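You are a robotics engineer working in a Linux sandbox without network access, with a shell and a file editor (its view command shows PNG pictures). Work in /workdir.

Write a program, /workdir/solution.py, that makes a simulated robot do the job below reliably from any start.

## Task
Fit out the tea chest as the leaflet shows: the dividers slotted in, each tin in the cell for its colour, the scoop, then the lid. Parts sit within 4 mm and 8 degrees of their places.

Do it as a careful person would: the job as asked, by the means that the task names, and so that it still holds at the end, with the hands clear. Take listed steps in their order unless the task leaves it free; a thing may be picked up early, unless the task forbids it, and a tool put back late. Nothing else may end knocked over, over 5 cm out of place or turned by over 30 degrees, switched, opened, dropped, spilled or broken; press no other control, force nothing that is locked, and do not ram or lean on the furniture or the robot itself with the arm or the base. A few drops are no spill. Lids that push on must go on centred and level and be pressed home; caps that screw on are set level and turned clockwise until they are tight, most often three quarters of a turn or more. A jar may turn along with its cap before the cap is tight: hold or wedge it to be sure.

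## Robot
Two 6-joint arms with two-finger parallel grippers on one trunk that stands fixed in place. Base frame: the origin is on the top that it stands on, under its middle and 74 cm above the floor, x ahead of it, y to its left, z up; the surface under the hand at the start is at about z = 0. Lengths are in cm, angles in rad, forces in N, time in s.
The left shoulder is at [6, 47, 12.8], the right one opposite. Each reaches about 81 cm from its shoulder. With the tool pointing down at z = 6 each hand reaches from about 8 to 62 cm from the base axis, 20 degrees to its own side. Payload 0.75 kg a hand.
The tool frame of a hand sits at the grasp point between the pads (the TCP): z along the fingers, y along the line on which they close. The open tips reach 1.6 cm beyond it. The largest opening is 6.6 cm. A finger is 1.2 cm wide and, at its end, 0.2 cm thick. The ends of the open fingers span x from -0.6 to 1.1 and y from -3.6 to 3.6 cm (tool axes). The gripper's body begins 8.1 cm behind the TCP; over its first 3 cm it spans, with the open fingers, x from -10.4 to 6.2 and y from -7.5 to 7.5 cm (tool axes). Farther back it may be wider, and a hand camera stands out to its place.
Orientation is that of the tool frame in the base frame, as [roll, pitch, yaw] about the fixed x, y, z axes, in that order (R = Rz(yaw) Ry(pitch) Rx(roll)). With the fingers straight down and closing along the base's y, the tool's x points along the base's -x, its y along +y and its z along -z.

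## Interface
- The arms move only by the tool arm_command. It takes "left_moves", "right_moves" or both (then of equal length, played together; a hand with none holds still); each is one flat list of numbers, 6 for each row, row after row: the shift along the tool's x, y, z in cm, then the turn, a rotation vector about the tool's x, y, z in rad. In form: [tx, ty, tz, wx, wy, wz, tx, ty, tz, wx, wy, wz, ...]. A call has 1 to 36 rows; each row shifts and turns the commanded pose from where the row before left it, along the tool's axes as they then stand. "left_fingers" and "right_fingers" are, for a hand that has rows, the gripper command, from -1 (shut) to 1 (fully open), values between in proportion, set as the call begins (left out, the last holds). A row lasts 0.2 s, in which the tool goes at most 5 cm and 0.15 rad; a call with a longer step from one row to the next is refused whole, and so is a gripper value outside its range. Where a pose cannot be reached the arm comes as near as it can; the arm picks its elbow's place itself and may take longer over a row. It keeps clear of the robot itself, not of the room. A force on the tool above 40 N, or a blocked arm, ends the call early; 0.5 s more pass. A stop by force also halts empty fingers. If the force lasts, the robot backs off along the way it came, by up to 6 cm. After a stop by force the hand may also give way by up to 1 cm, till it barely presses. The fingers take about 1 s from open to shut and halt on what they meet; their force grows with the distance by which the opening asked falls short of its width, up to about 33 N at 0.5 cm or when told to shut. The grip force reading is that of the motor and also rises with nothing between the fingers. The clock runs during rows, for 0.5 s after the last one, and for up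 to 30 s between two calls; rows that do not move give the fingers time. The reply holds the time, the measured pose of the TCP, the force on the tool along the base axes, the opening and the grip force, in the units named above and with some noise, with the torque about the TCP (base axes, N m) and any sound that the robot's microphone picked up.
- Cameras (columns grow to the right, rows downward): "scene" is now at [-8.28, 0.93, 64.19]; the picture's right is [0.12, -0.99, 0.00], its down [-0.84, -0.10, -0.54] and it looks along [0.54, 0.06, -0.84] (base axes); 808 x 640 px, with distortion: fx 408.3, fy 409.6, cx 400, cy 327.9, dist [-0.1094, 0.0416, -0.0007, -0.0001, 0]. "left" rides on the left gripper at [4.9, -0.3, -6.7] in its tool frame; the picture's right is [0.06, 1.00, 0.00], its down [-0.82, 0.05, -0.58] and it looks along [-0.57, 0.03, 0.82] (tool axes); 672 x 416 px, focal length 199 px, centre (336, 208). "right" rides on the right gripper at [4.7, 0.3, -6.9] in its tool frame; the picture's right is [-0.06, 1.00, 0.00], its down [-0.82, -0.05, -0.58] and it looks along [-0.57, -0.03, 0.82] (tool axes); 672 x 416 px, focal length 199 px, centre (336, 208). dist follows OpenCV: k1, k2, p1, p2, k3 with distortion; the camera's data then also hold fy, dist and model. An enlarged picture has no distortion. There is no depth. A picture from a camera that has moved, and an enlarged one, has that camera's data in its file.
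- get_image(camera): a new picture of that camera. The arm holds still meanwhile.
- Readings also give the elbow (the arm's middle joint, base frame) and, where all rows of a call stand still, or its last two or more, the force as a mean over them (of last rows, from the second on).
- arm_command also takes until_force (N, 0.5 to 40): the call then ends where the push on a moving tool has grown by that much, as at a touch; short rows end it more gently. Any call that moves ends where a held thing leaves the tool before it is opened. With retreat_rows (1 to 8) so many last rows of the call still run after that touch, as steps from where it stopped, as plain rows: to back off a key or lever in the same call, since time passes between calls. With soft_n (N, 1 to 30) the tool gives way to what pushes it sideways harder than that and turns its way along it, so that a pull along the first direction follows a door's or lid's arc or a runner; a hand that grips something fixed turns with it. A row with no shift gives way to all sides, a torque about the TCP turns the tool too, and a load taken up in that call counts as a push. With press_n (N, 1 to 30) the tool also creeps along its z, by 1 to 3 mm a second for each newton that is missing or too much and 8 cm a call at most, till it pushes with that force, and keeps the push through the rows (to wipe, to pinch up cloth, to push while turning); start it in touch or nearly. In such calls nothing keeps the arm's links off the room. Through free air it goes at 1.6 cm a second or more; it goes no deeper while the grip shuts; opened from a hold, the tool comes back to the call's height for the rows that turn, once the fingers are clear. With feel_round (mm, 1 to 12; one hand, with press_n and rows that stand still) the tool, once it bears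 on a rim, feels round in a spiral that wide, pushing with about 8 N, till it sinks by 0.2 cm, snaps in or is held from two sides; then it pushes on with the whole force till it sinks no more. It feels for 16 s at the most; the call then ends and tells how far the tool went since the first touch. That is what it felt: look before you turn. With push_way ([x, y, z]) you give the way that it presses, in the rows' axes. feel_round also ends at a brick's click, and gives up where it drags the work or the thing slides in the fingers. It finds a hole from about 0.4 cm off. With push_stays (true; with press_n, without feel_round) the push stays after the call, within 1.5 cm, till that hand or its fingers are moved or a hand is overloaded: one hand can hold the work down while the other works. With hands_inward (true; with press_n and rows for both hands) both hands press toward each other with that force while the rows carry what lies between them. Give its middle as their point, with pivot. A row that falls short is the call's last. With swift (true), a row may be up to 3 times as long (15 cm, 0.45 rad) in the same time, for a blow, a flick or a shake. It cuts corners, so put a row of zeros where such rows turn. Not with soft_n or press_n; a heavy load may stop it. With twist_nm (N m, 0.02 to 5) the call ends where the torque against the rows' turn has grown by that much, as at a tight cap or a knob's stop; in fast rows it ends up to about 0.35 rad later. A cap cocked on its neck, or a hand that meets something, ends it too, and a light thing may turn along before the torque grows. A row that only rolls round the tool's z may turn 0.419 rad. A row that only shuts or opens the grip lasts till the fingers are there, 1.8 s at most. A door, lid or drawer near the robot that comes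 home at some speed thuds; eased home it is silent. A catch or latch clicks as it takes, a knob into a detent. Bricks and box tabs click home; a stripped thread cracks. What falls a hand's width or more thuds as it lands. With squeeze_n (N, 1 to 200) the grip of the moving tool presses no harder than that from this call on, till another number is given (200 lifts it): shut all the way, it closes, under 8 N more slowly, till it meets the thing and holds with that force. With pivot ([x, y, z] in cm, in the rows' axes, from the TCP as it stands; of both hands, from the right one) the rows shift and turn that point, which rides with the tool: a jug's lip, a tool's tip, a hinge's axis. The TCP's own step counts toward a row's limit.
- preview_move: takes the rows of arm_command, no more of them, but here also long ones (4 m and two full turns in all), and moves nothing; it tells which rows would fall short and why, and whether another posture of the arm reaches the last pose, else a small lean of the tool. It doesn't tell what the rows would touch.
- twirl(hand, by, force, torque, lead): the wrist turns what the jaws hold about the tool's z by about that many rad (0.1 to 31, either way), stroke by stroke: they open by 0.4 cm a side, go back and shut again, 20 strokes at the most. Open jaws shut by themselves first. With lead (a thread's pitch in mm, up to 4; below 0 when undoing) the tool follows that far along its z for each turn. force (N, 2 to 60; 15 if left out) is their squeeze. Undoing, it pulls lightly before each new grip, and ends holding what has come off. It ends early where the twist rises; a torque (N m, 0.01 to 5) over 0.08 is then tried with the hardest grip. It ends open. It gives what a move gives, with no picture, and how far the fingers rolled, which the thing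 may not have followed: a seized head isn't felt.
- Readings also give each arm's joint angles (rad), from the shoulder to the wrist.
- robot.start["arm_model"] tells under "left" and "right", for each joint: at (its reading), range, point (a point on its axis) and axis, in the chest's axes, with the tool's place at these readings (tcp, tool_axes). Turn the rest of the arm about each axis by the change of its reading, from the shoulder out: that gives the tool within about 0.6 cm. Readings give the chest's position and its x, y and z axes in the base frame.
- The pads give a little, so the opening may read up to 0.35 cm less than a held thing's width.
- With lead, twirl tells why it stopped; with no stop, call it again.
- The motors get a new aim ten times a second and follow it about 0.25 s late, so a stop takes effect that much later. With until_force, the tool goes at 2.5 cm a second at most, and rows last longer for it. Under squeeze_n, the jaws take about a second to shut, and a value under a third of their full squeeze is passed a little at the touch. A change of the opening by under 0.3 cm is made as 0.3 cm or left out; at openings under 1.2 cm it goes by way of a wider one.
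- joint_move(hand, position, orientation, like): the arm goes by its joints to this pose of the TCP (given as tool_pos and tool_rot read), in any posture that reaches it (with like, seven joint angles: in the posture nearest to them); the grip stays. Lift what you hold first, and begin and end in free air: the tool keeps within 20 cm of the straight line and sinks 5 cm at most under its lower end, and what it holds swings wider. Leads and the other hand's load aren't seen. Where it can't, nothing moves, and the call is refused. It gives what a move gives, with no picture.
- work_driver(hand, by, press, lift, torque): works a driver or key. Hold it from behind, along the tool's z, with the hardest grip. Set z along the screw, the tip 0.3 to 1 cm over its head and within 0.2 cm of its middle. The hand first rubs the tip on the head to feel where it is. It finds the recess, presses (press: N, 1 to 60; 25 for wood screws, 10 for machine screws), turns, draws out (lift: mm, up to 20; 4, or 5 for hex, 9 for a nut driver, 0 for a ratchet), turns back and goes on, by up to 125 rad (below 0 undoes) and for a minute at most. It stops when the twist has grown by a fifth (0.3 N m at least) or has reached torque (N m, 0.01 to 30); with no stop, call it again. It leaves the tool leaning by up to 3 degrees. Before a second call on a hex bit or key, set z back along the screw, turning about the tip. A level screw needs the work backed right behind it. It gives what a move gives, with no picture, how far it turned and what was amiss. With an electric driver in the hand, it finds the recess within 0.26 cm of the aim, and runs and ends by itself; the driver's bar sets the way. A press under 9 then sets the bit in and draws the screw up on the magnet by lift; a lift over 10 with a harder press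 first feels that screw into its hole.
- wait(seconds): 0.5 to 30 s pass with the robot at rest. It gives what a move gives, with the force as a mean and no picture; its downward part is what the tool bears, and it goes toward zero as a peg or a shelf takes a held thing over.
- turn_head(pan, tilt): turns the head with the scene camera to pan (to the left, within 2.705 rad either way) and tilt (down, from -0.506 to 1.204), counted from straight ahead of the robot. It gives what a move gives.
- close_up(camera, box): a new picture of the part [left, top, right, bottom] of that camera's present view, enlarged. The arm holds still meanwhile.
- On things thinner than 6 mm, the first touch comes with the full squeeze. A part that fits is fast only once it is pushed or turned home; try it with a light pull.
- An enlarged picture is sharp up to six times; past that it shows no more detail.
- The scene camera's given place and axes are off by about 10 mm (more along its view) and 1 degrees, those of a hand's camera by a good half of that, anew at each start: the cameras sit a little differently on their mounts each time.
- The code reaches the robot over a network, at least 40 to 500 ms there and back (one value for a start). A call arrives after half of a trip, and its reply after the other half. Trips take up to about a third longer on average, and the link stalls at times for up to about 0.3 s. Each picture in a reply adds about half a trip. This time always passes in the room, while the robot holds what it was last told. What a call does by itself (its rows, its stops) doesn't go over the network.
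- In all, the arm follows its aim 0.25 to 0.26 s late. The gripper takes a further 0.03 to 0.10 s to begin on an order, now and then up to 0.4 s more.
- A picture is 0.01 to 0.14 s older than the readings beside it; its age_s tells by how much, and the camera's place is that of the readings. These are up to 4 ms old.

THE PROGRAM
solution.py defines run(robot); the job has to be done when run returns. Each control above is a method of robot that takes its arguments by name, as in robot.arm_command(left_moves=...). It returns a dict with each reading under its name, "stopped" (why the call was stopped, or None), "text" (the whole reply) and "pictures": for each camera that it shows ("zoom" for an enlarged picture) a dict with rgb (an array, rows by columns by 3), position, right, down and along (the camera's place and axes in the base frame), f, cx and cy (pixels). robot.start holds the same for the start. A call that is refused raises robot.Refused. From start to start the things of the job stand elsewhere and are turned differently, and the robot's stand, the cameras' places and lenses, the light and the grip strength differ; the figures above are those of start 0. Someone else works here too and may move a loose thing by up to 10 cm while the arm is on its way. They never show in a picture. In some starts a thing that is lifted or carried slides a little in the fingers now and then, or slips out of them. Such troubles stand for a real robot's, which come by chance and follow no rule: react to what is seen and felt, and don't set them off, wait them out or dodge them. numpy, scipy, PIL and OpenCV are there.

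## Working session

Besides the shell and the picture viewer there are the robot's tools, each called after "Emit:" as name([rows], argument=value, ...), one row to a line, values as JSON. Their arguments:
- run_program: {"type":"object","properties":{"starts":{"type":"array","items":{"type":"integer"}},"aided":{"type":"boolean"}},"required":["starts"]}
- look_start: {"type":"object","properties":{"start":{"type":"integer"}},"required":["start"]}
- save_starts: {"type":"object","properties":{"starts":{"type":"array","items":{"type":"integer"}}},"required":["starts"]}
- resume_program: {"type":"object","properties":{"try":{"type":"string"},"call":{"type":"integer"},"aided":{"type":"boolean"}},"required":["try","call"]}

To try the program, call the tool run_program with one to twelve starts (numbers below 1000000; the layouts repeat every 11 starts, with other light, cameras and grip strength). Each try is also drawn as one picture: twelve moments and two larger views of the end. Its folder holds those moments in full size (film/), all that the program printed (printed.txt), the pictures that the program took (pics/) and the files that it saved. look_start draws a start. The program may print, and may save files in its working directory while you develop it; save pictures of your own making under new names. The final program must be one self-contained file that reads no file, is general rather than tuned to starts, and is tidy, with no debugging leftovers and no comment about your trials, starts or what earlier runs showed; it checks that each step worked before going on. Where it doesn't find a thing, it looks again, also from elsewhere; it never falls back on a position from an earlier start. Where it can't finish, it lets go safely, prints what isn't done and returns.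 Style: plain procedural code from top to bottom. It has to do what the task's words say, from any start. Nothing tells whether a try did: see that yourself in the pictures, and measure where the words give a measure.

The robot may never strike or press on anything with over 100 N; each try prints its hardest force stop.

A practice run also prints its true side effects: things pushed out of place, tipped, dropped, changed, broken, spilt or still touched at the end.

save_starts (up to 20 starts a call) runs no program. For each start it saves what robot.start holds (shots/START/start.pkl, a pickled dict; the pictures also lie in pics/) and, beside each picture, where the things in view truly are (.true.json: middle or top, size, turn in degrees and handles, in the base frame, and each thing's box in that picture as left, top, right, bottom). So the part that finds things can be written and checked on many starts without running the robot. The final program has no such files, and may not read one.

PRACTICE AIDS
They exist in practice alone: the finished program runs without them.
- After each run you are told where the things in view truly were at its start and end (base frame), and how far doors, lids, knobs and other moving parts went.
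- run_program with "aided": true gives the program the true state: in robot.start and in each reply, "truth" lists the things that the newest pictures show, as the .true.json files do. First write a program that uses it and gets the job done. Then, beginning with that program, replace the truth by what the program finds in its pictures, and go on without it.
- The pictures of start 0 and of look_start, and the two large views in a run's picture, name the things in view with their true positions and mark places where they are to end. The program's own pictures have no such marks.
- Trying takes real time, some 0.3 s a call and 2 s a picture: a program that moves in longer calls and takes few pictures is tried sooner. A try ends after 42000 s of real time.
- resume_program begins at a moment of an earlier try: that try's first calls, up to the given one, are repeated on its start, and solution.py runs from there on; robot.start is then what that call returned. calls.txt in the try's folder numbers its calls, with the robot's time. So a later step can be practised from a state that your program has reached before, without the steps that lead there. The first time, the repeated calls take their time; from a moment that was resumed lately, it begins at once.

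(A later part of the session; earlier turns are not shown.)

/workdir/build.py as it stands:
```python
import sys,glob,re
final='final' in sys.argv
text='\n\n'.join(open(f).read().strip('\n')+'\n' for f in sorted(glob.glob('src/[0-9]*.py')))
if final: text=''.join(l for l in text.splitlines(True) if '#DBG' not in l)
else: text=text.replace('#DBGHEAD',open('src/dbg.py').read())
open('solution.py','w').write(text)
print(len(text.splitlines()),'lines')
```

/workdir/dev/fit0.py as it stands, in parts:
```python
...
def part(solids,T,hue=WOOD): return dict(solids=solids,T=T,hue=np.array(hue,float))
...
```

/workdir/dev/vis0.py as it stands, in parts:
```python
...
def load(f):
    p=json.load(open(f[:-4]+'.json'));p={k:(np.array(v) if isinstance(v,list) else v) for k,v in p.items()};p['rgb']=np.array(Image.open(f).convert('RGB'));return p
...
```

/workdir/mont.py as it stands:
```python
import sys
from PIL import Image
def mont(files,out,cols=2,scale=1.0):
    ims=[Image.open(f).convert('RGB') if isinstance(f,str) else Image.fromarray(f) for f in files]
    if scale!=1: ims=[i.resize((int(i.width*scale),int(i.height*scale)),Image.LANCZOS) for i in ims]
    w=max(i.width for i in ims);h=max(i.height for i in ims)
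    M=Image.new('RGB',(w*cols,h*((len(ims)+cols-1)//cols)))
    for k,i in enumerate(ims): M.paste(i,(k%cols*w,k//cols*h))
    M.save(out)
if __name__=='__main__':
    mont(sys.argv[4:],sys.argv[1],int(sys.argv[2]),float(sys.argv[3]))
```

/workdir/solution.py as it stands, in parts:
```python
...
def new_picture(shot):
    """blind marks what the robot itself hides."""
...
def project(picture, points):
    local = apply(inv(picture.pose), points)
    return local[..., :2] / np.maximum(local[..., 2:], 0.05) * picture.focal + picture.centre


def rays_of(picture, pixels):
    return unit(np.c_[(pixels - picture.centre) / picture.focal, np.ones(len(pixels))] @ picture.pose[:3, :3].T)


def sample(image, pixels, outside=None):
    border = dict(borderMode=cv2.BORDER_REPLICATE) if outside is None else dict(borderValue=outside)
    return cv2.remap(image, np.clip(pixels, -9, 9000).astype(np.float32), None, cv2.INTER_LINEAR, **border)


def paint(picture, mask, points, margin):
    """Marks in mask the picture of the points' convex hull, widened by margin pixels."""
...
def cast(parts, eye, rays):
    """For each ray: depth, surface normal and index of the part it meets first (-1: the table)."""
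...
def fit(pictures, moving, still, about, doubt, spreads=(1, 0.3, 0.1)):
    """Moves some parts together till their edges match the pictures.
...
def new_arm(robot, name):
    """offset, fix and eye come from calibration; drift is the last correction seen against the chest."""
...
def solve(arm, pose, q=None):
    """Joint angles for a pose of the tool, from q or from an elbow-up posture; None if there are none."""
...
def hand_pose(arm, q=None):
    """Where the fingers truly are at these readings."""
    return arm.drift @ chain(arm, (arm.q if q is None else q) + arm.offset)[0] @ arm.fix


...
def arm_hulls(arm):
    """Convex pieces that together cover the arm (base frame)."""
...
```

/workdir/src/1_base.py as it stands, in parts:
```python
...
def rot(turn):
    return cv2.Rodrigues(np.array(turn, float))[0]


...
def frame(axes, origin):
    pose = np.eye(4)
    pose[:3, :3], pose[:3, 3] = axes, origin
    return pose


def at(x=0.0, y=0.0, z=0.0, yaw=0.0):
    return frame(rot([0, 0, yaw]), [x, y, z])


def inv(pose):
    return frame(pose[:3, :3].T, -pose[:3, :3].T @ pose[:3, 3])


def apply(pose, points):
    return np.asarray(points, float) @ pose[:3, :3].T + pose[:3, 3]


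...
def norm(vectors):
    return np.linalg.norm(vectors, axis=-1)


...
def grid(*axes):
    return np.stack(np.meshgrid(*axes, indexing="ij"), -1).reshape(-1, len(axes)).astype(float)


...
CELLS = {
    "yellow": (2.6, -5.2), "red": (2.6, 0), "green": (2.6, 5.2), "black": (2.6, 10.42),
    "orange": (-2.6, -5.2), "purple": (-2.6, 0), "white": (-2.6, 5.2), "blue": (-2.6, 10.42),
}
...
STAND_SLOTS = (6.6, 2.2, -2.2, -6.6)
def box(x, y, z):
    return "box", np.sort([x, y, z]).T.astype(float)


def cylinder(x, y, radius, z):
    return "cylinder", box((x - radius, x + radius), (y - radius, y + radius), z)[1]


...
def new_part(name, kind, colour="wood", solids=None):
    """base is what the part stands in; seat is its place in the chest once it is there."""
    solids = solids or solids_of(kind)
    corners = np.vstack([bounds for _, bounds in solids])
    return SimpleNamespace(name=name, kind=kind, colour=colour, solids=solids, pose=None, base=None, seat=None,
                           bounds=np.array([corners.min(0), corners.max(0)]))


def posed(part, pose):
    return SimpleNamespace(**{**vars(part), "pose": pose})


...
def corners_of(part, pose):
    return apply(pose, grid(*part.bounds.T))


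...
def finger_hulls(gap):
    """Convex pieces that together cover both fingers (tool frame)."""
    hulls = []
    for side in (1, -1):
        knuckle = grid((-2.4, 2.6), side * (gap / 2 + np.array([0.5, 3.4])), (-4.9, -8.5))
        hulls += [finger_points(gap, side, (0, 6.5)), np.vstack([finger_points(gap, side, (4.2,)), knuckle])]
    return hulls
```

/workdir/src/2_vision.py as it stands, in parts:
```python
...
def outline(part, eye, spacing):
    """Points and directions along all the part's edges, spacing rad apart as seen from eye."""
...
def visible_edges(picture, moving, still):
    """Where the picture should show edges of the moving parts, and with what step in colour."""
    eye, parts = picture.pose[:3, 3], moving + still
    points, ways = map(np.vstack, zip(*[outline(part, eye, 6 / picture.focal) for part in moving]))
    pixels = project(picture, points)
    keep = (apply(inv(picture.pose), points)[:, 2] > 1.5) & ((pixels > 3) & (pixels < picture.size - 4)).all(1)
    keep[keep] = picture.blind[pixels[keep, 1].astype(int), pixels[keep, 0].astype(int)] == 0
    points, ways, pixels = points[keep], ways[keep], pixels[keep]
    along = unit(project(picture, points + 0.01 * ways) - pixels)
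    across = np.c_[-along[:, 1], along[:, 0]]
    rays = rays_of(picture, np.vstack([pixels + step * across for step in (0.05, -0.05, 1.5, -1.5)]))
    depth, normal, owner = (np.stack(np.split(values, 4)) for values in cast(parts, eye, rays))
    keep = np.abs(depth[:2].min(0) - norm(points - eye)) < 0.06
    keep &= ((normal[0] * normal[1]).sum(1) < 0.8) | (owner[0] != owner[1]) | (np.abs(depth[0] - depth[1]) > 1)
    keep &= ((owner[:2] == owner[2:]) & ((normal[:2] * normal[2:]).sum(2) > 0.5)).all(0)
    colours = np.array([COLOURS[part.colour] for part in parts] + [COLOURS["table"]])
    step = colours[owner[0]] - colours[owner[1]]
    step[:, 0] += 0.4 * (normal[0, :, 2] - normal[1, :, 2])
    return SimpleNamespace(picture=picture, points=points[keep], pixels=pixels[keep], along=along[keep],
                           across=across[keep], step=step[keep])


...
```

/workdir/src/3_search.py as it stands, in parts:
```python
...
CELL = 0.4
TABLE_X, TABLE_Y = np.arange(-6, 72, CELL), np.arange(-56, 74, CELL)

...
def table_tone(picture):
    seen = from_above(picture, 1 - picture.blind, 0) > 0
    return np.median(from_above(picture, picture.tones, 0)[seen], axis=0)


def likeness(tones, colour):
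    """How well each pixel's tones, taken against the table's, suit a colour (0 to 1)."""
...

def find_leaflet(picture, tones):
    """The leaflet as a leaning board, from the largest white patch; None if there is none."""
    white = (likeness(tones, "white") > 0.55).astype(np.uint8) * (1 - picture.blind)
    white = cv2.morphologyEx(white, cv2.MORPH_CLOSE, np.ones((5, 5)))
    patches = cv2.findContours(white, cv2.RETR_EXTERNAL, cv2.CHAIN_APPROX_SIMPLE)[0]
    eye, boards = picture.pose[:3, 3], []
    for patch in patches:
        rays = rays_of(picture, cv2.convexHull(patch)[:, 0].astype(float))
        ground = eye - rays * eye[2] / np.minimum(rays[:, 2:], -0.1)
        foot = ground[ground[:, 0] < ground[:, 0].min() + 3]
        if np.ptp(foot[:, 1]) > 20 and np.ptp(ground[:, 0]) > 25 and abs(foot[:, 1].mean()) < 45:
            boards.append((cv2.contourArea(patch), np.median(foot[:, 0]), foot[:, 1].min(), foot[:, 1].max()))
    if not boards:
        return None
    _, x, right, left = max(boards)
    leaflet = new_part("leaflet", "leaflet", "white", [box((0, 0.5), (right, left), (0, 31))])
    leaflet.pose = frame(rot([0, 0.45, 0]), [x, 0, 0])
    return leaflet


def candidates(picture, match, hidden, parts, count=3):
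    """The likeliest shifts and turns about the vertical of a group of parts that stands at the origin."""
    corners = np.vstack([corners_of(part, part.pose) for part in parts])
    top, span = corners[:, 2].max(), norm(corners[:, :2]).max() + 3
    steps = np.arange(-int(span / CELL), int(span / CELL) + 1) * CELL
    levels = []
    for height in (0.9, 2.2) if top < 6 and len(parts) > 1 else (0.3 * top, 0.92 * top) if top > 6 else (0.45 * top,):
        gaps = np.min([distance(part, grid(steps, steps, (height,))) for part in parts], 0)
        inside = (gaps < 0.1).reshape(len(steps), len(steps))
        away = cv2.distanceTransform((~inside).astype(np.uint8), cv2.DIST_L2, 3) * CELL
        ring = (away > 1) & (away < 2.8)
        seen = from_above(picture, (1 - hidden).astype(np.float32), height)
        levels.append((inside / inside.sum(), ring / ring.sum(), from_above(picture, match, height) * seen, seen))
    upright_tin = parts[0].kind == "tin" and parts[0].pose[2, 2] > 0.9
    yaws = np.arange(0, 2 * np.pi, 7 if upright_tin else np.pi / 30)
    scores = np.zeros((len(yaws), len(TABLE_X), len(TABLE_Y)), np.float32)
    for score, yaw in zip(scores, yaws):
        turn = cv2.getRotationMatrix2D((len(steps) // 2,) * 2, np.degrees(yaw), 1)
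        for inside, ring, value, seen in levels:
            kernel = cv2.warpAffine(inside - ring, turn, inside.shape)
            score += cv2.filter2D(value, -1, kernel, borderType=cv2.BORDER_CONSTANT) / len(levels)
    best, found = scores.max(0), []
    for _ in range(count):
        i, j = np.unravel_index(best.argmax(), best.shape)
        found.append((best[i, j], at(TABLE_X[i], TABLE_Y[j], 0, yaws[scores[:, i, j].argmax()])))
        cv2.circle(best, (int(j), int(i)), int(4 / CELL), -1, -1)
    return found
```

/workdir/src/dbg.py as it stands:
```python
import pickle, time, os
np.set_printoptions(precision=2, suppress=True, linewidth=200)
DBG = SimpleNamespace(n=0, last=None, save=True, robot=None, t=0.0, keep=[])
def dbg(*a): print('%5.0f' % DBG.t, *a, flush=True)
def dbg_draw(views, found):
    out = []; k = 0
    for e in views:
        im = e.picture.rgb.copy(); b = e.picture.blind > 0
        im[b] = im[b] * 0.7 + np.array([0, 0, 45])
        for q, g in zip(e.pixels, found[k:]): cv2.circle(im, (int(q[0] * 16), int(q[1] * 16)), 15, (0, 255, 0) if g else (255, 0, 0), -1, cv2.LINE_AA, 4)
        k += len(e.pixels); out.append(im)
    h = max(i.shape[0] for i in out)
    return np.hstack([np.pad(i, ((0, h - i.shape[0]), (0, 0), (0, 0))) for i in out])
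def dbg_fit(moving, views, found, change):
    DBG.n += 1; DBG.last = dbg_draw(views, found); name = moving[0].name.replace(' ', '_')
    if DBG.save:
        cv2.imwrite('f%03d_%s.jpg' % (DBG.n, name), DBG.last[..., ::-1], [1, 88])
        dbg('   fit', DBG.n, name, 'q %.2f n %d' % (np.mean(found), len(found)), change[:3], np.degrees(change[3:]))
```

```bash
cd /workdir
python3 - <<'E'
s=open('src/3_search.py').read()
a=s.index('def find_leaflet');b=s.index('def candidates')
s=s[:a]+'''def find_leaflet(picture, tones):
    """The leaflet as a leaning board, from the largest white patch at the back; None if there is none."""
    behind = np.zeros_like(picture.blind)
    paint(picture, behind, np.vstack([grid((44, 80), (-50, 55), (0,)), grid((80,), (-50, 55), (30,))]), 0)
    light = np.where(behind > picture.blind, tones[..., 0] - norm(tones[..., 1:]), -9)
    white = (light > np.percentile(light[behind > 0], 95) - 0.3).astype(np.uint8)
    patches = cv2.findContours(cv2.morphologyEx(white, cv2.MORPH_OPEN, np.ones((2, 2))),
                               cv2.RETR_EXTERNAL, cv2.CHAIN_APPROX_SIMPLE)[0]
    if not patches:
        return None
    eye = picture.pose[:3, 3]
    rays = rays_of(picture, max(patches, key=cv2.contourArea)[:, 0].astype(float))
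    ground = eye - rays * eye[2] / np.minimum(rays[:, 2:], -0.1)
    foot = ground[ground[:, 0] < ground[:, 0].min() + 4]
    if np.ptp(foot[:, 1]) < 20:
        return None
    leaflet = new_part("leaflet", "leaflet", "white", [box((0, 0.5), (foot[:, 1].min(), foot[:, 1].max()), (0, 31))])
    leaflet.pose = frame(rot([0, 0.45, 0]), [np.percentile(foot[:, 0], 30), 0, 0])
    return leaflet


'''+s[b:]
s=s.replace('''def candidates(picture, match, hidden, parts, count=3):''','''def candidates(picture, match, hidden, parts, count):''')
s=s.replace('''    for height in (0.9, 2.2) if top < 6 and len(parts) > 1 else (0.3 * top, 0.92 * top) if top > 6 else (0.45 * top,):
''','''    upright_tin = parts[0].kind == "tin" and top > 6
    for height in (1.5, 5.8) if upright_tin else (1.4,) if parts[0].kind == "lid" else (min(0.6, top / 2), top / 2):
''').replace('''    upright_tin = parts[0].kind == "tin" and parts[0].pose[2, 2] > 0.9
''','')
s=s.replace('''        found.append((best[i, j], at(TABLE_X[i], TABLE_Y[j], 0, yaws[scores[:, i, j].argmax()])))
        cv2.circle(best, (int(j), int(i)), int(4 / CELL), -1, -1)
    return found
''','''        if best[i, j] > 0.12:
            found.append(at(TABLE_X[i], TABLE_Y[j], 0, yaws[scores[:, i, j].argmax()]))
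        cv2.circle(best, (int(j), int(i)), int(4 / CELL), -1, -1)
    return found


def coverage(picture, match, parts, others):
    """How well the parts' pixels match their colour, and the share of them that is in view."""
    corners = project(picture, np.vstack([corners_of(part, part.pose) for part in parts]))
    pixels = grid(*np.linspace(corners.min(0), corners.max(0), 36).T)
    eye, rays = picture.pose[:3, 3], rays_of(picture, pixels)
    pixels = pixels[cast(parts, eye, rays)[2] >= 0]
    if not len(pixels):
        return 0.0, 0.0
    seen = cast(parts + others, eye, rays_of(picture, pixels))[2] < len(parts)
    seen &= sample(picture.blind, pixels[None], 1)[0] == 0
    return sample(match, pixels[None])[0] @ seen / max(seen.sum(), 1), seen.mean()
''')
open('src/3_search.py','w').write(s)
s=open('src/1_base.py').read()
s=s.replace('"""base is what the part stands in; seat is its place in the chest once it is there."""','"""base is what the part stands in, if anything, and seat its pose there."""')
open('src/1_base.py','w').write(s)
E
cat > src/5_survey.py <<'E'
# ---------------------------------------------------------------- keeping track of the parts

HEAD_PANS, HEAD_TILT = (0.15, 0.6, -0.4), 1.0


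def new_world(robot):
    """All parts, not yet found; fixtures are what else the arms must keep clear of."""
    world = SimpleNamespace(robot=robot, arms=[new_arm(robot, name) for name in ("left", "right")],
                            scene_fix=np.eye(4), head=None)
    world.chest, stand, rest = (new_part(kind, kind) for kind in ("chest", "stand", "rest"))
    world.shorts = [new_part("short divider", "short") for _ in STAND_SLOTS]
    world.long = new_part("long divider", "long")
    world.scoop, world.lid = new_part("scoop", "scoop", "brown"), new_part("lid", "lid")
    world.tins = [new_part(colour + " tin", "tin", colour) for colour in CELLS]
    for divider, y in zip(world.shorts, STAND_SLOTS):
        divider.base, divider.seat = stand, at(0, y, 1.2)
    world.long.base, world.long.seat = rest, at(-0.25, 0, 1.2)
    world.parts = [world.chest, stand, rest, world.lid, world.scoop, *world.tins, *world.shorts, world.long]
    solids = [cylinder(0, 0, 5.5, (0, 2)), cylinder(-1.5, 0, 4.5, (0, 62))]
    for arm in world.arms:
        solids += [cylinder(*arm.points[1][:2], 11.3, (0, 1)), cylinder(*arm.points[1][:2], 6.5, (0, 14))]
    world.fixtures = [posed(new_part("robot", "robot", "black", solids), at())]
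    return world


def group_at(world, part, pose):
    """The part and what stands in it, as they would be with the part at this pose."""
    return [posed(part, pose)] + [posed(other, pose @ other.seat) for other in world.parts if other.base is part]


def set_pose(world, part, pose):
    part.pose = pose
    for other in world.parts:
        if other.base is part:
            other.pose = None if pose is None else pose @ other.seat


def others_than(world, *parts):
    """The parts with known poses, but for these and what stands in them."""
    return [other for other in world.parts
            if other.pose is not None and not any(part is other or part is other.base for part in parts)]


def scene_picture(world, around=None):
    """The scene camera's whole view, or the part of it around some points, enlarged."""
    lens = world.robot.start["pictures"]["scene"]
    size = np.array(lens["rgb"].shape[1::-1])
    low, high = np.zeros(2), size
    if around is not None:
        matrix = np.array([[lens["f"], 0, lens["cx"]], [0, lens.get("fy", lens["f"]), lens["cy"]], [0, 0, 1]])
        pixels = cv2.projectPoints(apply(inv(world.head @ world.scene_fix), around), np.zeros(3), np.zeros(3),
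                                   matrix, np.array(lens.get("dist", np.zeros(5)), float))[0][:, 0]
        half = np.minimum(np.maximum(np.ptp(pixels, axis=0) / 2 + 12, size / 10), size / 2)
        middle = np.clip((pixels.min(0) + pixels.max(0)) / 2, half, size - half)
        low, high = middle - half, middle + half
    picture = new_picture(world.robot.close_up(camera="scene", box=[int(v) for v in (*low, *high)])["pictures"]["zoom"])
    world.head, picture.pose = picture.pose, picture.pose @ world.scene_fix
    for hull in sum([arm_hulls(arm) for arm in world.arms], []):
        paint(picture, picture.blind, hull, 0.3 * picture.focal / 60)
    return picture


def hand_picture(world, arm):
    picture = new_picture(world.robot.get_image(camera=arm.name)["pictures"][arm.name])
    q = solve(arm, picture.pose @ inv(arm.mount), arm.q)
    arm.q = arm.q if q is None else q
    picture.pose = eye_pose = hand_pose(arm) @ arm.eye
    for hull in finger_hulls(arm.gap):
        paint(picture, picture.blind, apply(eye_pose @ inv(arm.eye), hull), 2)
    return picture


def find(world, picture, tones, part):
    """Looks for one free-standing part in the whole view and, if it is there, measures it enlarged."""
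    set_pose(world, part, None)
    others, hidden = others_than(world), picture.blind.copy()
    for other in others + world.fixtures:
        for _, bounds in other.solids if other.kind in ("lid", "robot") else [(None, other.bounds)]:
            paint(picture, hidden, apply(other.pose, grid(*bounds.T)) * ([1, 1, 0.3] if other.kind == "tin" else 1), 1)
    match, tries = likeness(tones, part.colour), []
    doubt = np.array([1, 1, 0.3, 0, 0, 0.06 * (part.kind != "tin")])
    for pose in candidates(picture, match, hidden, group_at(world, part, at()), 4 if part.kind == "tin" else 3):
        motion, quality = fit([picture], group_at(world, part, pose), others, pose, doubt, (1, 0.3))
        cover = coverage(picture, match * (1 - hidden), group_at(world, part, motion @ pose), others)[0]
        tries.append((quality * min(cover, 0.6), motion @ pose))
        dbg('  try', part.name, pose[:2, 3], 'q %.2f cover %.2f' % (quality, cover))  #DBG
        if quality > 0.75 and cover > 0.6:
            break
    score, pose = max(tries, key=lambda one: one[0], default=(0, None))
    if score < 0.15:
        return
    zoom = scene_picture(world, np.vstack([corners_of(one, one.pose) for one in group_at(world, part, pose)]))
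    poses = [pose, pose @ at(yaw=np.pi)] if part.kind in ("rest", "scoop") else [pose]
    fits = [(*fit([zoom], group_at(world, part, one), others, one, doubt * 0.5), one) for one in poses]
    motion, quality, pose = max(fits, key=lambda one: one[1])
    if quality > 0.4:
        set_pose(world, part, motion @ pose)
    dbg('found' if quality > 0.4 else 'NOT found', part.name, dbg_pose(motion @ pose), np.array([f[1] for f in fits]))  #DBG
E
cat >> src/dbg.py <<'E'
def dbg_pose(T):
    e = np.degrees(Rotation.from_matrix(T[:3, :3]).as_euler('xyz'))
    return '(%.2f %.2f %.2f | %.1f %.1f %.1f)' % (*T[:3, 3], *e)
E
python3 build.py; cat > dev/t4.py <<'E'
import sys,json,glob; sys.path.insert(0,'.'); sys.path.insert(0,'dev')
import solution as so
from solution import *
from mont import mont
DBG.save=False
class Fake:
    def __init__(s,n):
        s.start=pickle.load(open(f'shots/{n}/start.pkl','rb'));s.arms,log=pickle.load(open(f'runs/010_start{n}/log.pkl','rb'));s.full,s.raw,s.truth=log[0.15]
    def close_up(s,camera,box):
        if box==[0,0,808,640]: return dict(pictures=dict(zoom=s.full))
        p=s.raw;K=np.array([[p['f'],0,p['cx']-.5],[0,p['fy'],p['cy']-.5],[0,0,1]]);D=np.array(p['dist'])
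        a,b=cv2.undistortPoints(np.array(box,float).reshape(2,1,2),K,D)[:,0];f=min(808/(b-a)[0],640/(b-a)[1],p['f']*2.5)
        K2=np.array([[f,0,-a[0]*f],[0,f,-a[1]*f],[0,0,1]]);m=cv2.initUndistortRectifyMap(K,D,None,K2,tuple(((b-a)*f).astype(int)),5)
        return dict(pictures=dict(zoom=dict(p,rgb=cv2.remap(p['rgb'],*m,cv2.INTER_CUBIC),f=f,cx=K2[0,2]+.5,cy=K2[1,2]+.5)))
ims=[];V=[]
so.dbg=lambda *a:V.append(' '.join(map(str,a)))
for n in [int(a) for a in sys.argv[1:]] or (1,2,3,4,6,7,8,9,10,11,16):
    R=Fake(n);it=iter(R.arms);so.new_arm=lambda r,h:next(it);W=new_world(R);t0=time.time();V.clear()
    pic=scene_picture(W);tones=pic.tones-table_tone(pic);L=find_leaflet(pic,tones)
    if L: W.fixtures.append(L)
    line='%d leaf %s'%(n,L and (round(L.pose[0,3]),L.bounds[:,1].round()));im=pic.rgb.copy();im[pic.blind>0]+=np.array([0,0,40],np.uint8)
    for p in W.parts:
        if p.base is None:
            find(W,pic,tones,p)
            name={'chest':'tea chest','lid':'chest lid','stand':'short divider','rest':'long divider','scoop':'tea scoop'}.get(p.kind,p.colour+' tea tin');T=[t for t in R.truth if t['name']==name]
            if p.pose is None: line+=' %s MISSING'%p.name;continue
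            e=norm(np.mean([t['centre'][:2] for t in T],0)-p.pose[:2,3]) if T else -1
            line+=' %s %s%s'%(p.name[:3],V[-1].split(') ')[-1],'' if e<3.5 else ' (!%.0f)'%e)
            if p.kind in('rest','scoop'): line+='y%.0f'%((np.degrees(np.arctan2(p.pose[1,0],p.pose[0,0]))-T[0]['yaw']-(180 if p.kind=='rest' else 90)+180)%360-180)
    for p in others_than(W)+W.fixtures[1:]:
        m=np.zeros_like(pic.blind);paint(pic,m,corners_of(p,p.pose),0);cv2.drawContours(im,cv2.findContours(m,cv2.RETR_LIST,cv2.CHAIN_APPROX_NONE)[0],-1,(255,0,0),1)
    print(line,'%.0fs'%(time.time()-t0));ims.append(im[40:540])
    if len(sys.argv)==2: print('\n'.join(V))
mont(ims,'pics/a.png',min(3,len(ims)),0.75 if len(ims)>2 else 1.3)
E
python3 dev/t4.py
```

```text
893 lines
1 leaf (50, array([-32.,  10.])) chest MISSING stand MISSING rest MISSING lid MISSING scoop MISSING yellow tin MISSING red tin MISSING green tin MISSING black tin MISSING orange tin MISSING purple tin MISSING white tin MISSING blue tin MISSING 5s
2 leaf (51, array([-11.,  20.])) chest MISSING stand MISSING rest MISSING lid MISSING scoop MISSING yellow tin MISSING red tin MISSING green tin MISSING black tin MISSING orange tin MISSING purple tin MISSING white tin MISSING blue tin MISSING 5s
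3 leaf (54, array([-16.,  27.])) chest MISSING stand MISSING rest MISSING lid MISSING scoop MISSING yellow tin MISSING red tin MISSING green tin MISSING black tin MISSING orange tin MISSING purple tin MISSING white tin MISSING blue tin MISSING 4s
4 leaf (51, array([-9., 33.])) chest MISSING stand MISSING rest MISSING lid MISSING scoop MISSING yellow tin MISSING red tin MISSING green tin MISSING black tin MISSING orange tin MISSING purple tin MISSING white tin MISSING blue tin MISSING 3s
6 leaf (54, array([-26.,  17.])) chest MISSING stand MISSING res [0.42 0.45] (!71)y82 lid MISSING scoop MISSING yellow tin MISSING red tin MISSING green tin MISSING black tin MISSING orange tin MISSING purple tin MISSING white tin MISSING blue tin MISSING 4s
7 leaf (54, array([-21.,  21.])) chest MISSING stand MISSING rest MISSING lid MISSING scoop MISSING yellow tin MISSING red tin MISSING green tin MISSING black tin MISSING orange tin MISSING purple tin MISSING white tin MISSING blue tin MISSING 5s
8 leaf (50, array([-28.,  15.])) chest MISSING stand MISSING rest MISSING lid MISSING scoop MISSING yellow tin MISSING red tin MISSING green tin MISSING black tin MISSING orange tin MISSING purple tin MISSING white tin MISSING blu [0.55] 4s
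9 leaf (56, array([-24.,  20.])) chest MISSING stand MISSING res [0.45 0.45] (!71)y66 lid MISSING scoop MISSING yellow tin MISSING red tin MISSING green tin MISSING black tin MISSING ora [0.58] purple tin MISSING white tin MISSING blue tin MISSING 4s
10 leaf (53, array([-19.,  24.])) chest MISSING stand MISSING rest MISSING lid MISSING scoop MISSING yellow tin MISSING red tin MISSING green tin MISSING black tin MISSING orange tin MISSING purple tin MISSING white tin MISSING blue tin MISSING 3s
11 leaf (55, array([-19.,  25.])) chest MISSING stand MISSING rest MISSING lid MISSING scoop MISSING yellow tin MISSING red tin MISSING green tin MISSING black tin MISSING orange tin MISSING purple tin MISSING white tin MISSING blue tin MISSING 3s
16 leaf (56, array([-9., 35.])) chest MISSING stand MISSING rest MISSING lid MISSING scoop MISSING yellow tin MISSING red tin MISSING green tin MISSING black tin MISSING orange tin MISSING purple tin MISSING white tin MISSING blue tin MISSING 3s
```

View /workdir/pics/a.png

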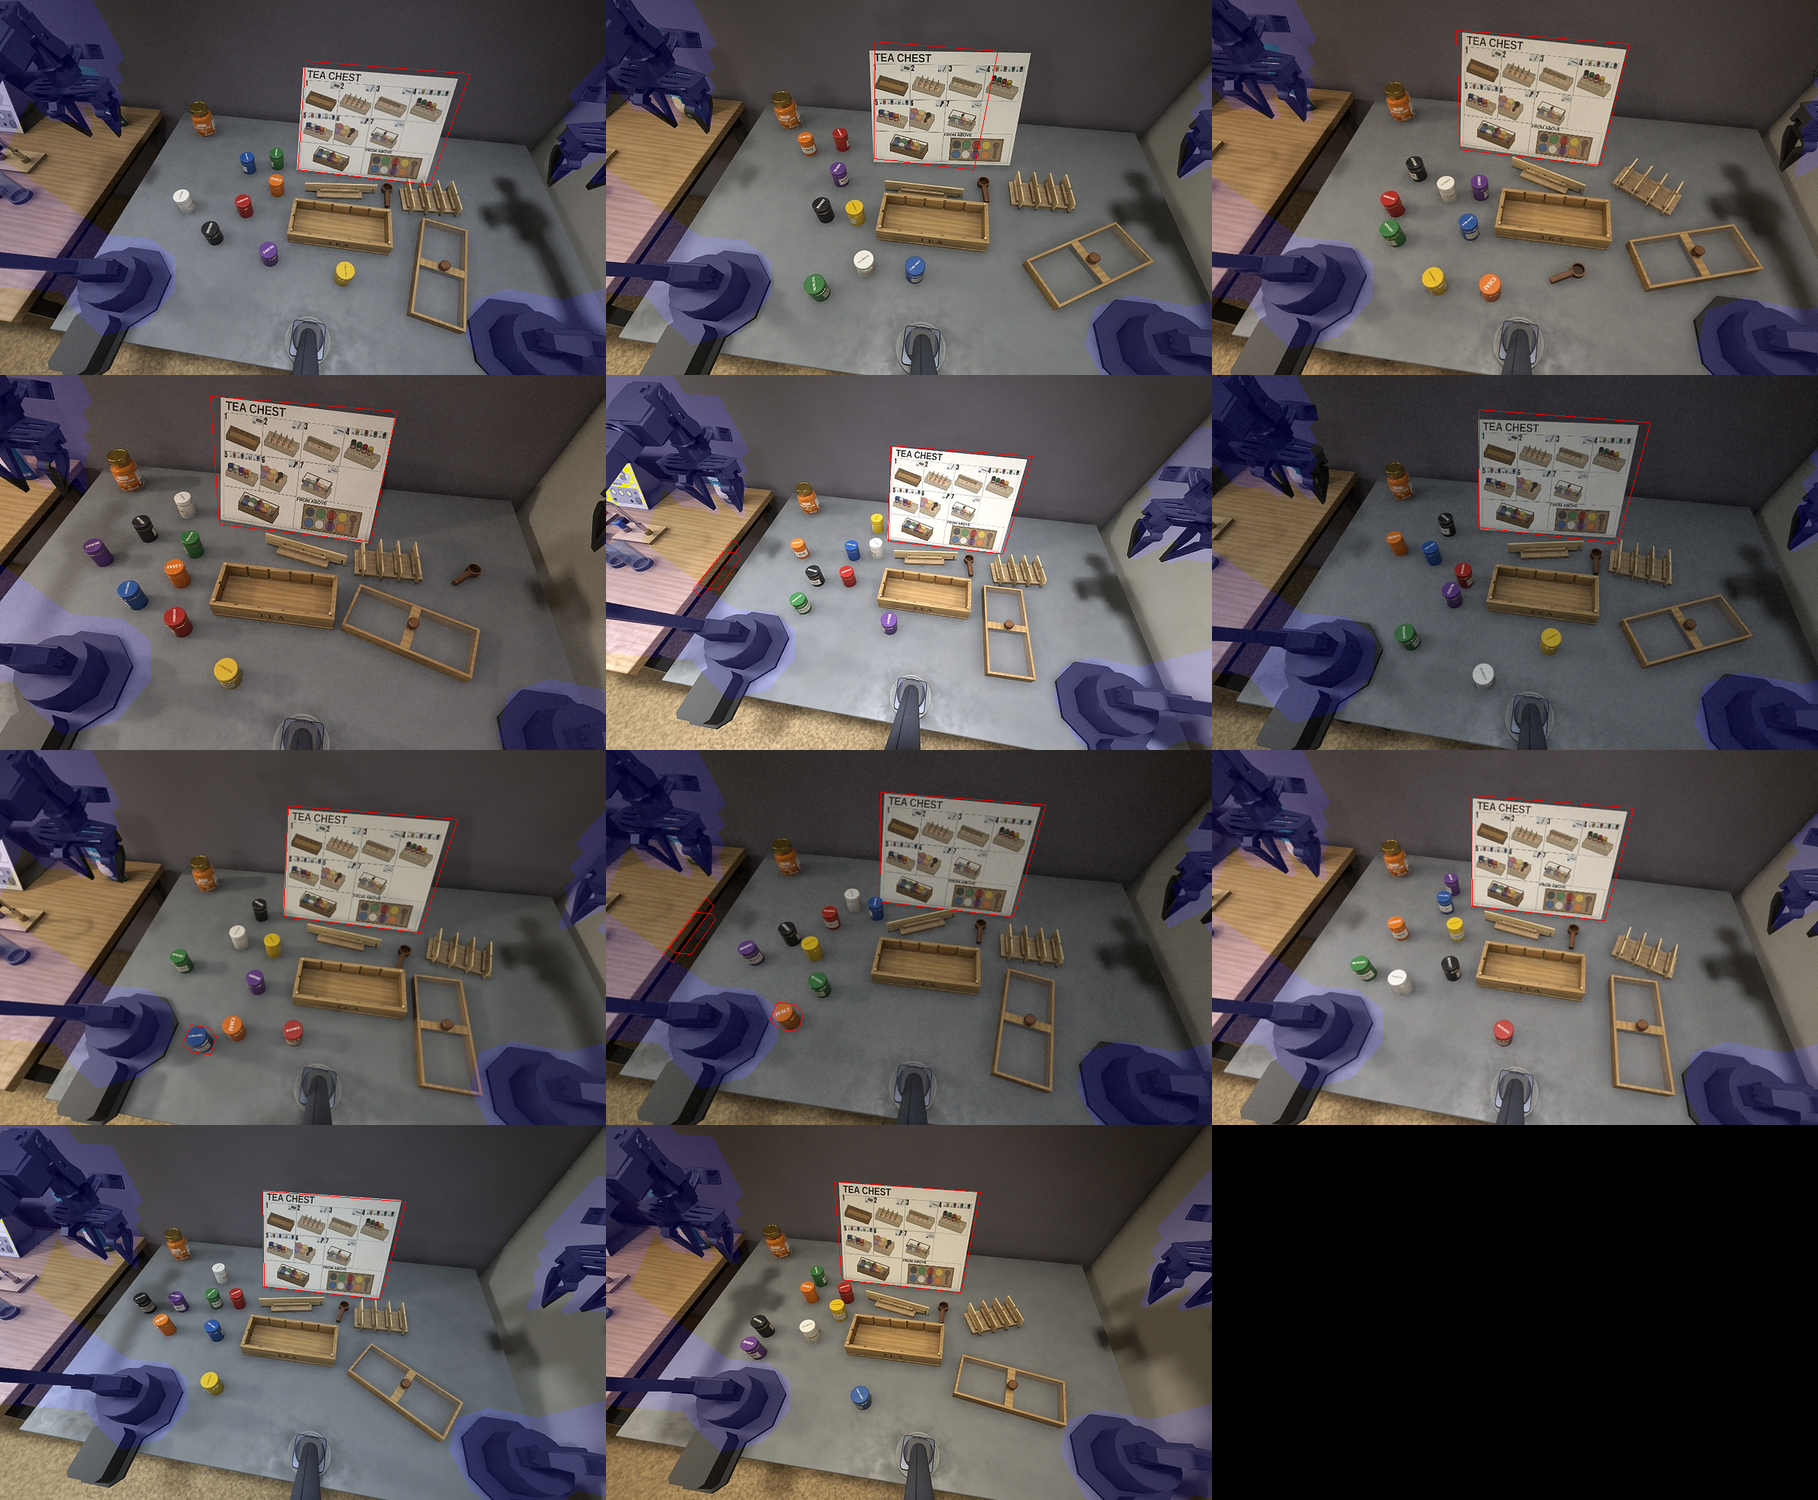

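```bash
cd /workdir && python3 - <<'E'
s=open('src/3_search.py').read()
a=s.index('def find_leaflet');b=s.index('def candidates')
s=s[:a]+'''def find_leaflet(picture, tones):
    """The leaflet: a white board that leans back behind the work. None if there is none."""
    leaflet = new_part("leaflet", "leaflet", "white", [box((0, 0.3), (-21.2, 21.2), (0, 30))])
    lean, places = rot([0, 0.45, 0]), grid(np.arange(42, 68), np.arange(-35, 36), (0,))
    inside = grid((0,), np.linspace(-20, 20, 15), np.linspace(1.5, 28.5, 10))
    outside = np.vstack([grid((0,), (-23.5, 23.5), np.linspace(1, 29, 10)), grid((0,), np.linspace(-20, 20, 10), (-2, 33))])
    white = np.clip(tones[..., 0] - norm(tones[..., 1:]), 0, 0.5).astype(np.float32)
    score = [sample(white, project(picture, places[:, None] + points @ lean.T)).mean(1) for points in (inside, outside)]
    pose = frame(lean, places[np.argmax(score[0] - score[1])])
    motion, quality = fit([picture], [posed(leaflet, pose)], [], pose, np.array([1, 1, 1, 0.02, 0.03, 0.06]))
    dbg('leaflet', dbg_pose(motion @ pose), quality, np.max(score[0] - score[1]))  #DBG
    return posed(leaflet, motion @ pose) if quality > 0.4 or np.max(score[0] - score[1]) > 0.1 else None


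'''+s[b:]
s=s.replace("np.arange(-56, 74, CELL)","np.arange(-56, 70, CELL)")
open('src/3_search.py','w').write(s)
s=open('src/5_survey.py').read()
s=s.replace('''    for other in others + world.fixtures:
        for _, bounds in other.solids if other.kind in ("lid", "robot") else [(None, other.bounds)]:
            paint(picture, hidden, apply(other.pose, grid(*bounds.T)) * ([1, 1, 0.3] if other.kind == "tin" else 1), 1)
''','''    for other in others + world.fixtures:
        for shape, (low, high) in other.solids:
            corners = grid(*zip(low, np.minimum(high, [99, 99, 30])))
            if shape == "cylinder":
                middle = (low + high) / 2 * [1, 1, 0]
                corners = np.vstack([apply(at(*middle, yaw), (corners - middle) * [0.75, 0.75, 1]) for yaw in (0, 0.79)])
            paint(picture, hidden, apply(other.pose, corners), 1)
''')
s=s.replace("cylinder(-1.5, 0, 4.5, (0, 62))]","cylinder(0, 0, 3.2, (0, 62))]")
s=s.replace('''        solids += [cylinder(*arm.points[1][:2], 11.3, (0, 1)), cylinder(*arm.points[1][:2], 6.5, (0, 14))]''','''        x, y = arm.points[1][:2]
        solids += [cylinder(x, y, 11.3, (0, 1)), cylinder(x, y, 6.5, (0, 14)), box((x - 22, x), (y - 6, y + 6), (0, 4))]''')
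open('src/5_survey.py','w').write(s)
s=open('dev/t4.py').read()
s=s.replace("(n,L and (round(L.pose[0,3]),L.bounds[:,1].round()))","(n,V[-1][8:52])").replace("im[pic.blind>0]+=np.array([0,0,40],np.uint8)","")
open('dev/t4.py','w').write(s)
E
python3 build.py; python3 dev/t4.py
```

```text
891 lines
1 leaf (50.51 -10.27 -0.67 | 2.0 28.2 4.9) 1.0 0.27 che [0.63] sta [0.63] res [0.51 0.53]y-180 lid [0.79] sco [0.55 0.37]y0 yel [0.94] red tin MISSING green tin MISSING bla [0.6] orange tin MISSING pur [0.74] white tin MISSING blue tin MISSING 5s
2 leaf (53.91 -0.08 -1.02 | -3.2 28.4 -0.3) 0.98591 che [0.73] sta [0.72] res [0.56 0.57]y2 lid [0.75] sco [0.63 0.38]y-0 yel [0.79] red tin MISSING gre [0.69] bla [0.57] ora [0.48] (!13) purple tin MISSING whi [1.] blu [0.83] 5s
3 leaf (54.87 5.77 -0.36 | 0.6 28.3 -1.4) 1.0 0.301 che [0.73] sta [0.61] res [0.59 0.63]y1 lid [0.66] sco [0.81 0.34]y1 yel [0.73] red [0.73] gre [0.79] black tin MISSING ora [0.87] purple tin MISSING whi [0.94] blu [0.94] 5s
4 leaf (51.91 12.49 -0.17 | -0.5 28.5 -5.3) 0.97701 che [0.71] sta [0.67] res [0.67 0.63] (!4)y1 lid [0.61] sco [0.62 0.35] (!4)y1 yel [0.74] red [0.81] gre [0.87] bla [0.48] (!7) ora [0.67] pur [0.89] (!4) white tin MISSING blu [0.81] 5s
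6 leaf (54.29 -3.46 0.34 | 1.1 28.1 0.4) 0.97590361 che [0.84] sta [0.79] res [0.66 0.65]y-1 lid [0.82] sco [0.64 0.39]y-1 yellow tin MISSING red tin MISSING green tin MISSING black tin MISSING ora [0.69] purple tin MISSING white tin MISSING blue tin MISSING 5s
7 leaf (55.76 -0.49 -1.32 | 0.7 28.7 5.8) 1.0 0.281 che [0.58] sta [0.64] res [0.44 0.48]y0 lid [0.69] scoop MISSING yel [0.92] red [0.56] gre [0.51] black tin MISSING orange tin MISSING pur [0.53] whi [0.91] blue tin MISSING 5s
8 leaf (49.82 -5.58 0.49 | -0.9 28.9 -1.7) 0.969072 che [0.69] sta [0.53] res [0.63 0.57]y0 lid [0.56] sco [0.41 0.22] (!68)y-151 yellow tin MISSING red [0.72] gre [0.48] bla [0.48] (!6) ora [0.61] pur [0.63] white tin MISSING blu [0.55] 5s
9 leaf (55.04 -2.00 1.10 | 1.1 27.9 1.0) 0.90625 0. che [0.71] sta [0.66] res [0.63 0.62]y-0 lid [0.74] sco [0.47 0.24]y0 yellow tin MISSING red tin MISSING gre [0.87] bla [0.41] (!95) orange tin MISSING purple tin MISSING white tin MISSING blue tin MISSING 5s
10 leaf (53.86 2.44 0.04 | 2.1 28.3 3.8) 1.0 0.27864 che [0.76] sta [0.68] res [0.59 0.64]y-2 lid [0.73] scoop MISSING yellow tin MISSING red [0.77] gre [0.89] bla [0.87] orange tin MISSING purple tin MISSING white tin MISSING blue tin MISSING 5s
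11 leaf (53.68 3.29 2.00 | -0.9 27.1 -1.5) 0.9418604 che [0.46] sta [0.44] res [0.6  0.68]y179 lid [0.53] sco [0.68 0.3 ]y1 yel [0.69] red tin MISSING green tin MISSING bla [0.7] orange tin MISSING purple tin MISSING white tin MISSING blue tin MISSING 5s
16 leaf (54.61 12.71 1.41 | -0.8 27.3 -1.4) 0.941860 che [0.65] sta [0.59] res [0.66 0.64]y-179 lid [0.65] sco [0.54 0.32]y2 yellow tin MISSING red tin MISSING green tin MISSING black tin MISSING orange tin MISSING purple tin MISSING white tin MISSING blu [0.9] 5s
```

```bash
cd /workdir && sed -i 's/rot(\[0, 0.45, 0\])/rot([0, 0.49, 0])/' src/3_search.py && python3 build.py && python3 dev/t4.py 6 | tail -32
```

```text
891 lines
found lid (22.79 -23.37 0.14 | 0.0 0.0 90.4) [0.82]
  try scoop [ 46.  -13.2] q 0.91 cover 0.70
found scoop (45.57 -13.25 -0.05 | 0.0 0.0 6.8) [0.64 0.39]
  try yellow tin [58.8 22. ] q 0.00 cover 0.80
  try yellow tin [62.8 23.2] q 0.00 cover 0.61
  try yellow tin [54.8 21.2] q 0.00 cover 0.42
  try yellow tin [71.2 56. ] q 0.40 cover 0.21
  try red tin [33.2 26.4] q 0.00 cover 0.83
  try red tin [36.8 28.4] q 0.55 cover 0.46
  try red tin [29.6 24.4] q 0.00 cover 0.39
NOT found red tin (36.55 28.43 -0.01 | 0.0 0.0 0.0) [0.12]
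  try green tin [21.6 38. ] q 0.00 cover 0.57
  try green tin [23.6 41.6] q 0.00 cover 0.38
  try black tin [69.6 67.2] q 0.00 cover 0.79
  try black tin [31.6 36.4] q 0.00 cover 0.63
  try black tin [-1.2 67.6] q 0.00 cover 0.51
  try black tin [ 40.8 -54. ] q 0.27 cover 0.96
NOT found black tin (41.25 -55.15 0.13 | 0.0 0.0 0.0) [0.25]
  try orange tin [66.4 52.4] q 0.60 cover 0.66
  try orange tin [44.4 48.4] q 0.00 cover 0.49
  try orange tin [41.2 45.6] q 1.00 cover 0.53
  try orange tin [60.4 48.8] q 0.00 cover 0.26
found orange tin (42.31 46.46 0.13 | 0.0 0.0 0.0) [0.69]
  try purple tin [18.8 10. ] q 0.00 cover 0.78
  try white tin [47.2 20. ] q 0.00 cover 0.51
  try white tin [51.2 21.2] q 0.00 cover 0.42
  try white tin [-3.2  8.8] q 0.30 cover 0.52
  try white tin [-3.2 58.8] q 0.00 cover 0.26
NOT found white tin (-3.67 9.15 0.00 | 0.0 0.0 0.0) [0.13]
  try blue tin [44.4 28. ] q 0.00 cover 0.84
  try blue tin [40.8 26. ] q 0.00 cover 0.44
  try blue tin [48. 30.] q 0.00 cover 0.53
```

```bash
cd /workdir && python3 - <<'E'
s=open('src/2_vision.py').read()
s=s.replace('''    points, ways = map(np.vstack, zip(*[outline(part, eye, 6 / picture.focal) for part in moving]))
''','''    apparent = norm(np.ptp(moving[0].bounds, axis=0)) / norm(moving[0].pose[:3, 3] - eye)
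    spacing = np.clip(apparent / 30, 2 / picture.focal, 6 / picture.focal)
    points, ways = map(np.vstack, zip(*[outline(part, eye, spacing) for part in moving]))
''')
open('src/2_vision.py','w').write(s)
E
python3 build.py; python3 dev/t4.py | sed 's/leaf.*) [0-9. ]* che/che/'
```

```text
893 lines
1 che [0.62] sta [0.65] res [0.52 0.52]y0 lid [0.8] sco [0.59 0.43]y-0 yel [1.] red [0.62] gre [0.83] bla [0.58] ora [0.86] pur [0.67] whi [0.98] blu [0.72] 5s
2 che [0.73] sta [0.73] res [0.56 0.58]y2 lid [0.75] sco [0.62 0.38]y0 yel [0.96] red [0.85] gre [0.69] bla [0.55] ora [0.81] pur [0.77] whi [0.98] blu [0.83] 5s
3 che [0.73] sta [0.61] res [0.6  0.65]y1 lid [0.66] sco [0.8  0.33]y1 yel [0.96] red [0.8] gre [0.86] bla [0.74] ora [0.92] pur [0.92] whi [0.94] blu [0.9] 6s
4 che [0.71] sta [0.68] res [0.67 0.63] (!4)y1 lid [0.61] sco [0.61 0.28]y1 yel [0.7] red [0.82] gre [0.83] bla [0.8] (!4) ora [0.63] pur [0.81] (!4) whi [0.94] (!4) blu [0.83] 5s
6 che [0.85] sta [0.79] res [0.69 0.62]y-1 lid [0.82] sco [0.61 0.48]y-1 yel [0.7] red [0.96] gre [0.92] bla [0.9] ora [0.46] (!27) pur [0.94] whi [0.94] blu [0.94] 5s
7 che [0.58] sta [0.65] res [0.44 0.48]y0 lid [0.7] sco [0.57 0.38]y-0 yel [1.] red [0.48] gre [0.51] bla [0.48] (!60) ora [0.43] pur [0.5] whi [0.94] blu [0.55] 5s
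8 che [0.69] sta [0.55] res [0.62 0.57]y0 lid [0.56] sco [0.55 0.23]y-2 yel [0.88] red [0.71] gre [0.54] bla [0.73] ora [0.65] pur [0.62] whi [0.94] blu [0.58] 6s
9 che [0.71] sta [0.68] res [0.62 0.61]y-0 lid [0.75] sco [0.53 0.25]y1 yel [0.58] red [0.88] gre [0.9] bla [0.85] ora [0.89] pur [0.85] whi [0.62] blu [0.9] 5s
10 che [0.72] sta [0.69] res [0.6  0.65]y-2 lid [0.73] scoop MISSING yel [0.81] red [0.8] gre [0.89] bla [0.85] ora [0.91] pur [0.77] whi [0.86] blu [0.72] 6s
11 che [0.62] stand MISSING res [0.58 0.6 ]y179 lid MISSING sco [0.59 0.22]y1 yel [0.71] red [0.88] gre [0.93] bla [0.74] ora [0.58] pur [0.83] whi [0.64] blu [0.87] 5s
16 che [0.66] sta [0.61] res [0.64 0.63]y-180 lid [0.65] sco [0.62 0.31]y2 yel [0.57] red [0.91] gre [0.84] bla [0.61] ora [0.59] pur [0.94] whi [0.54] blu [0.94] 5s
```

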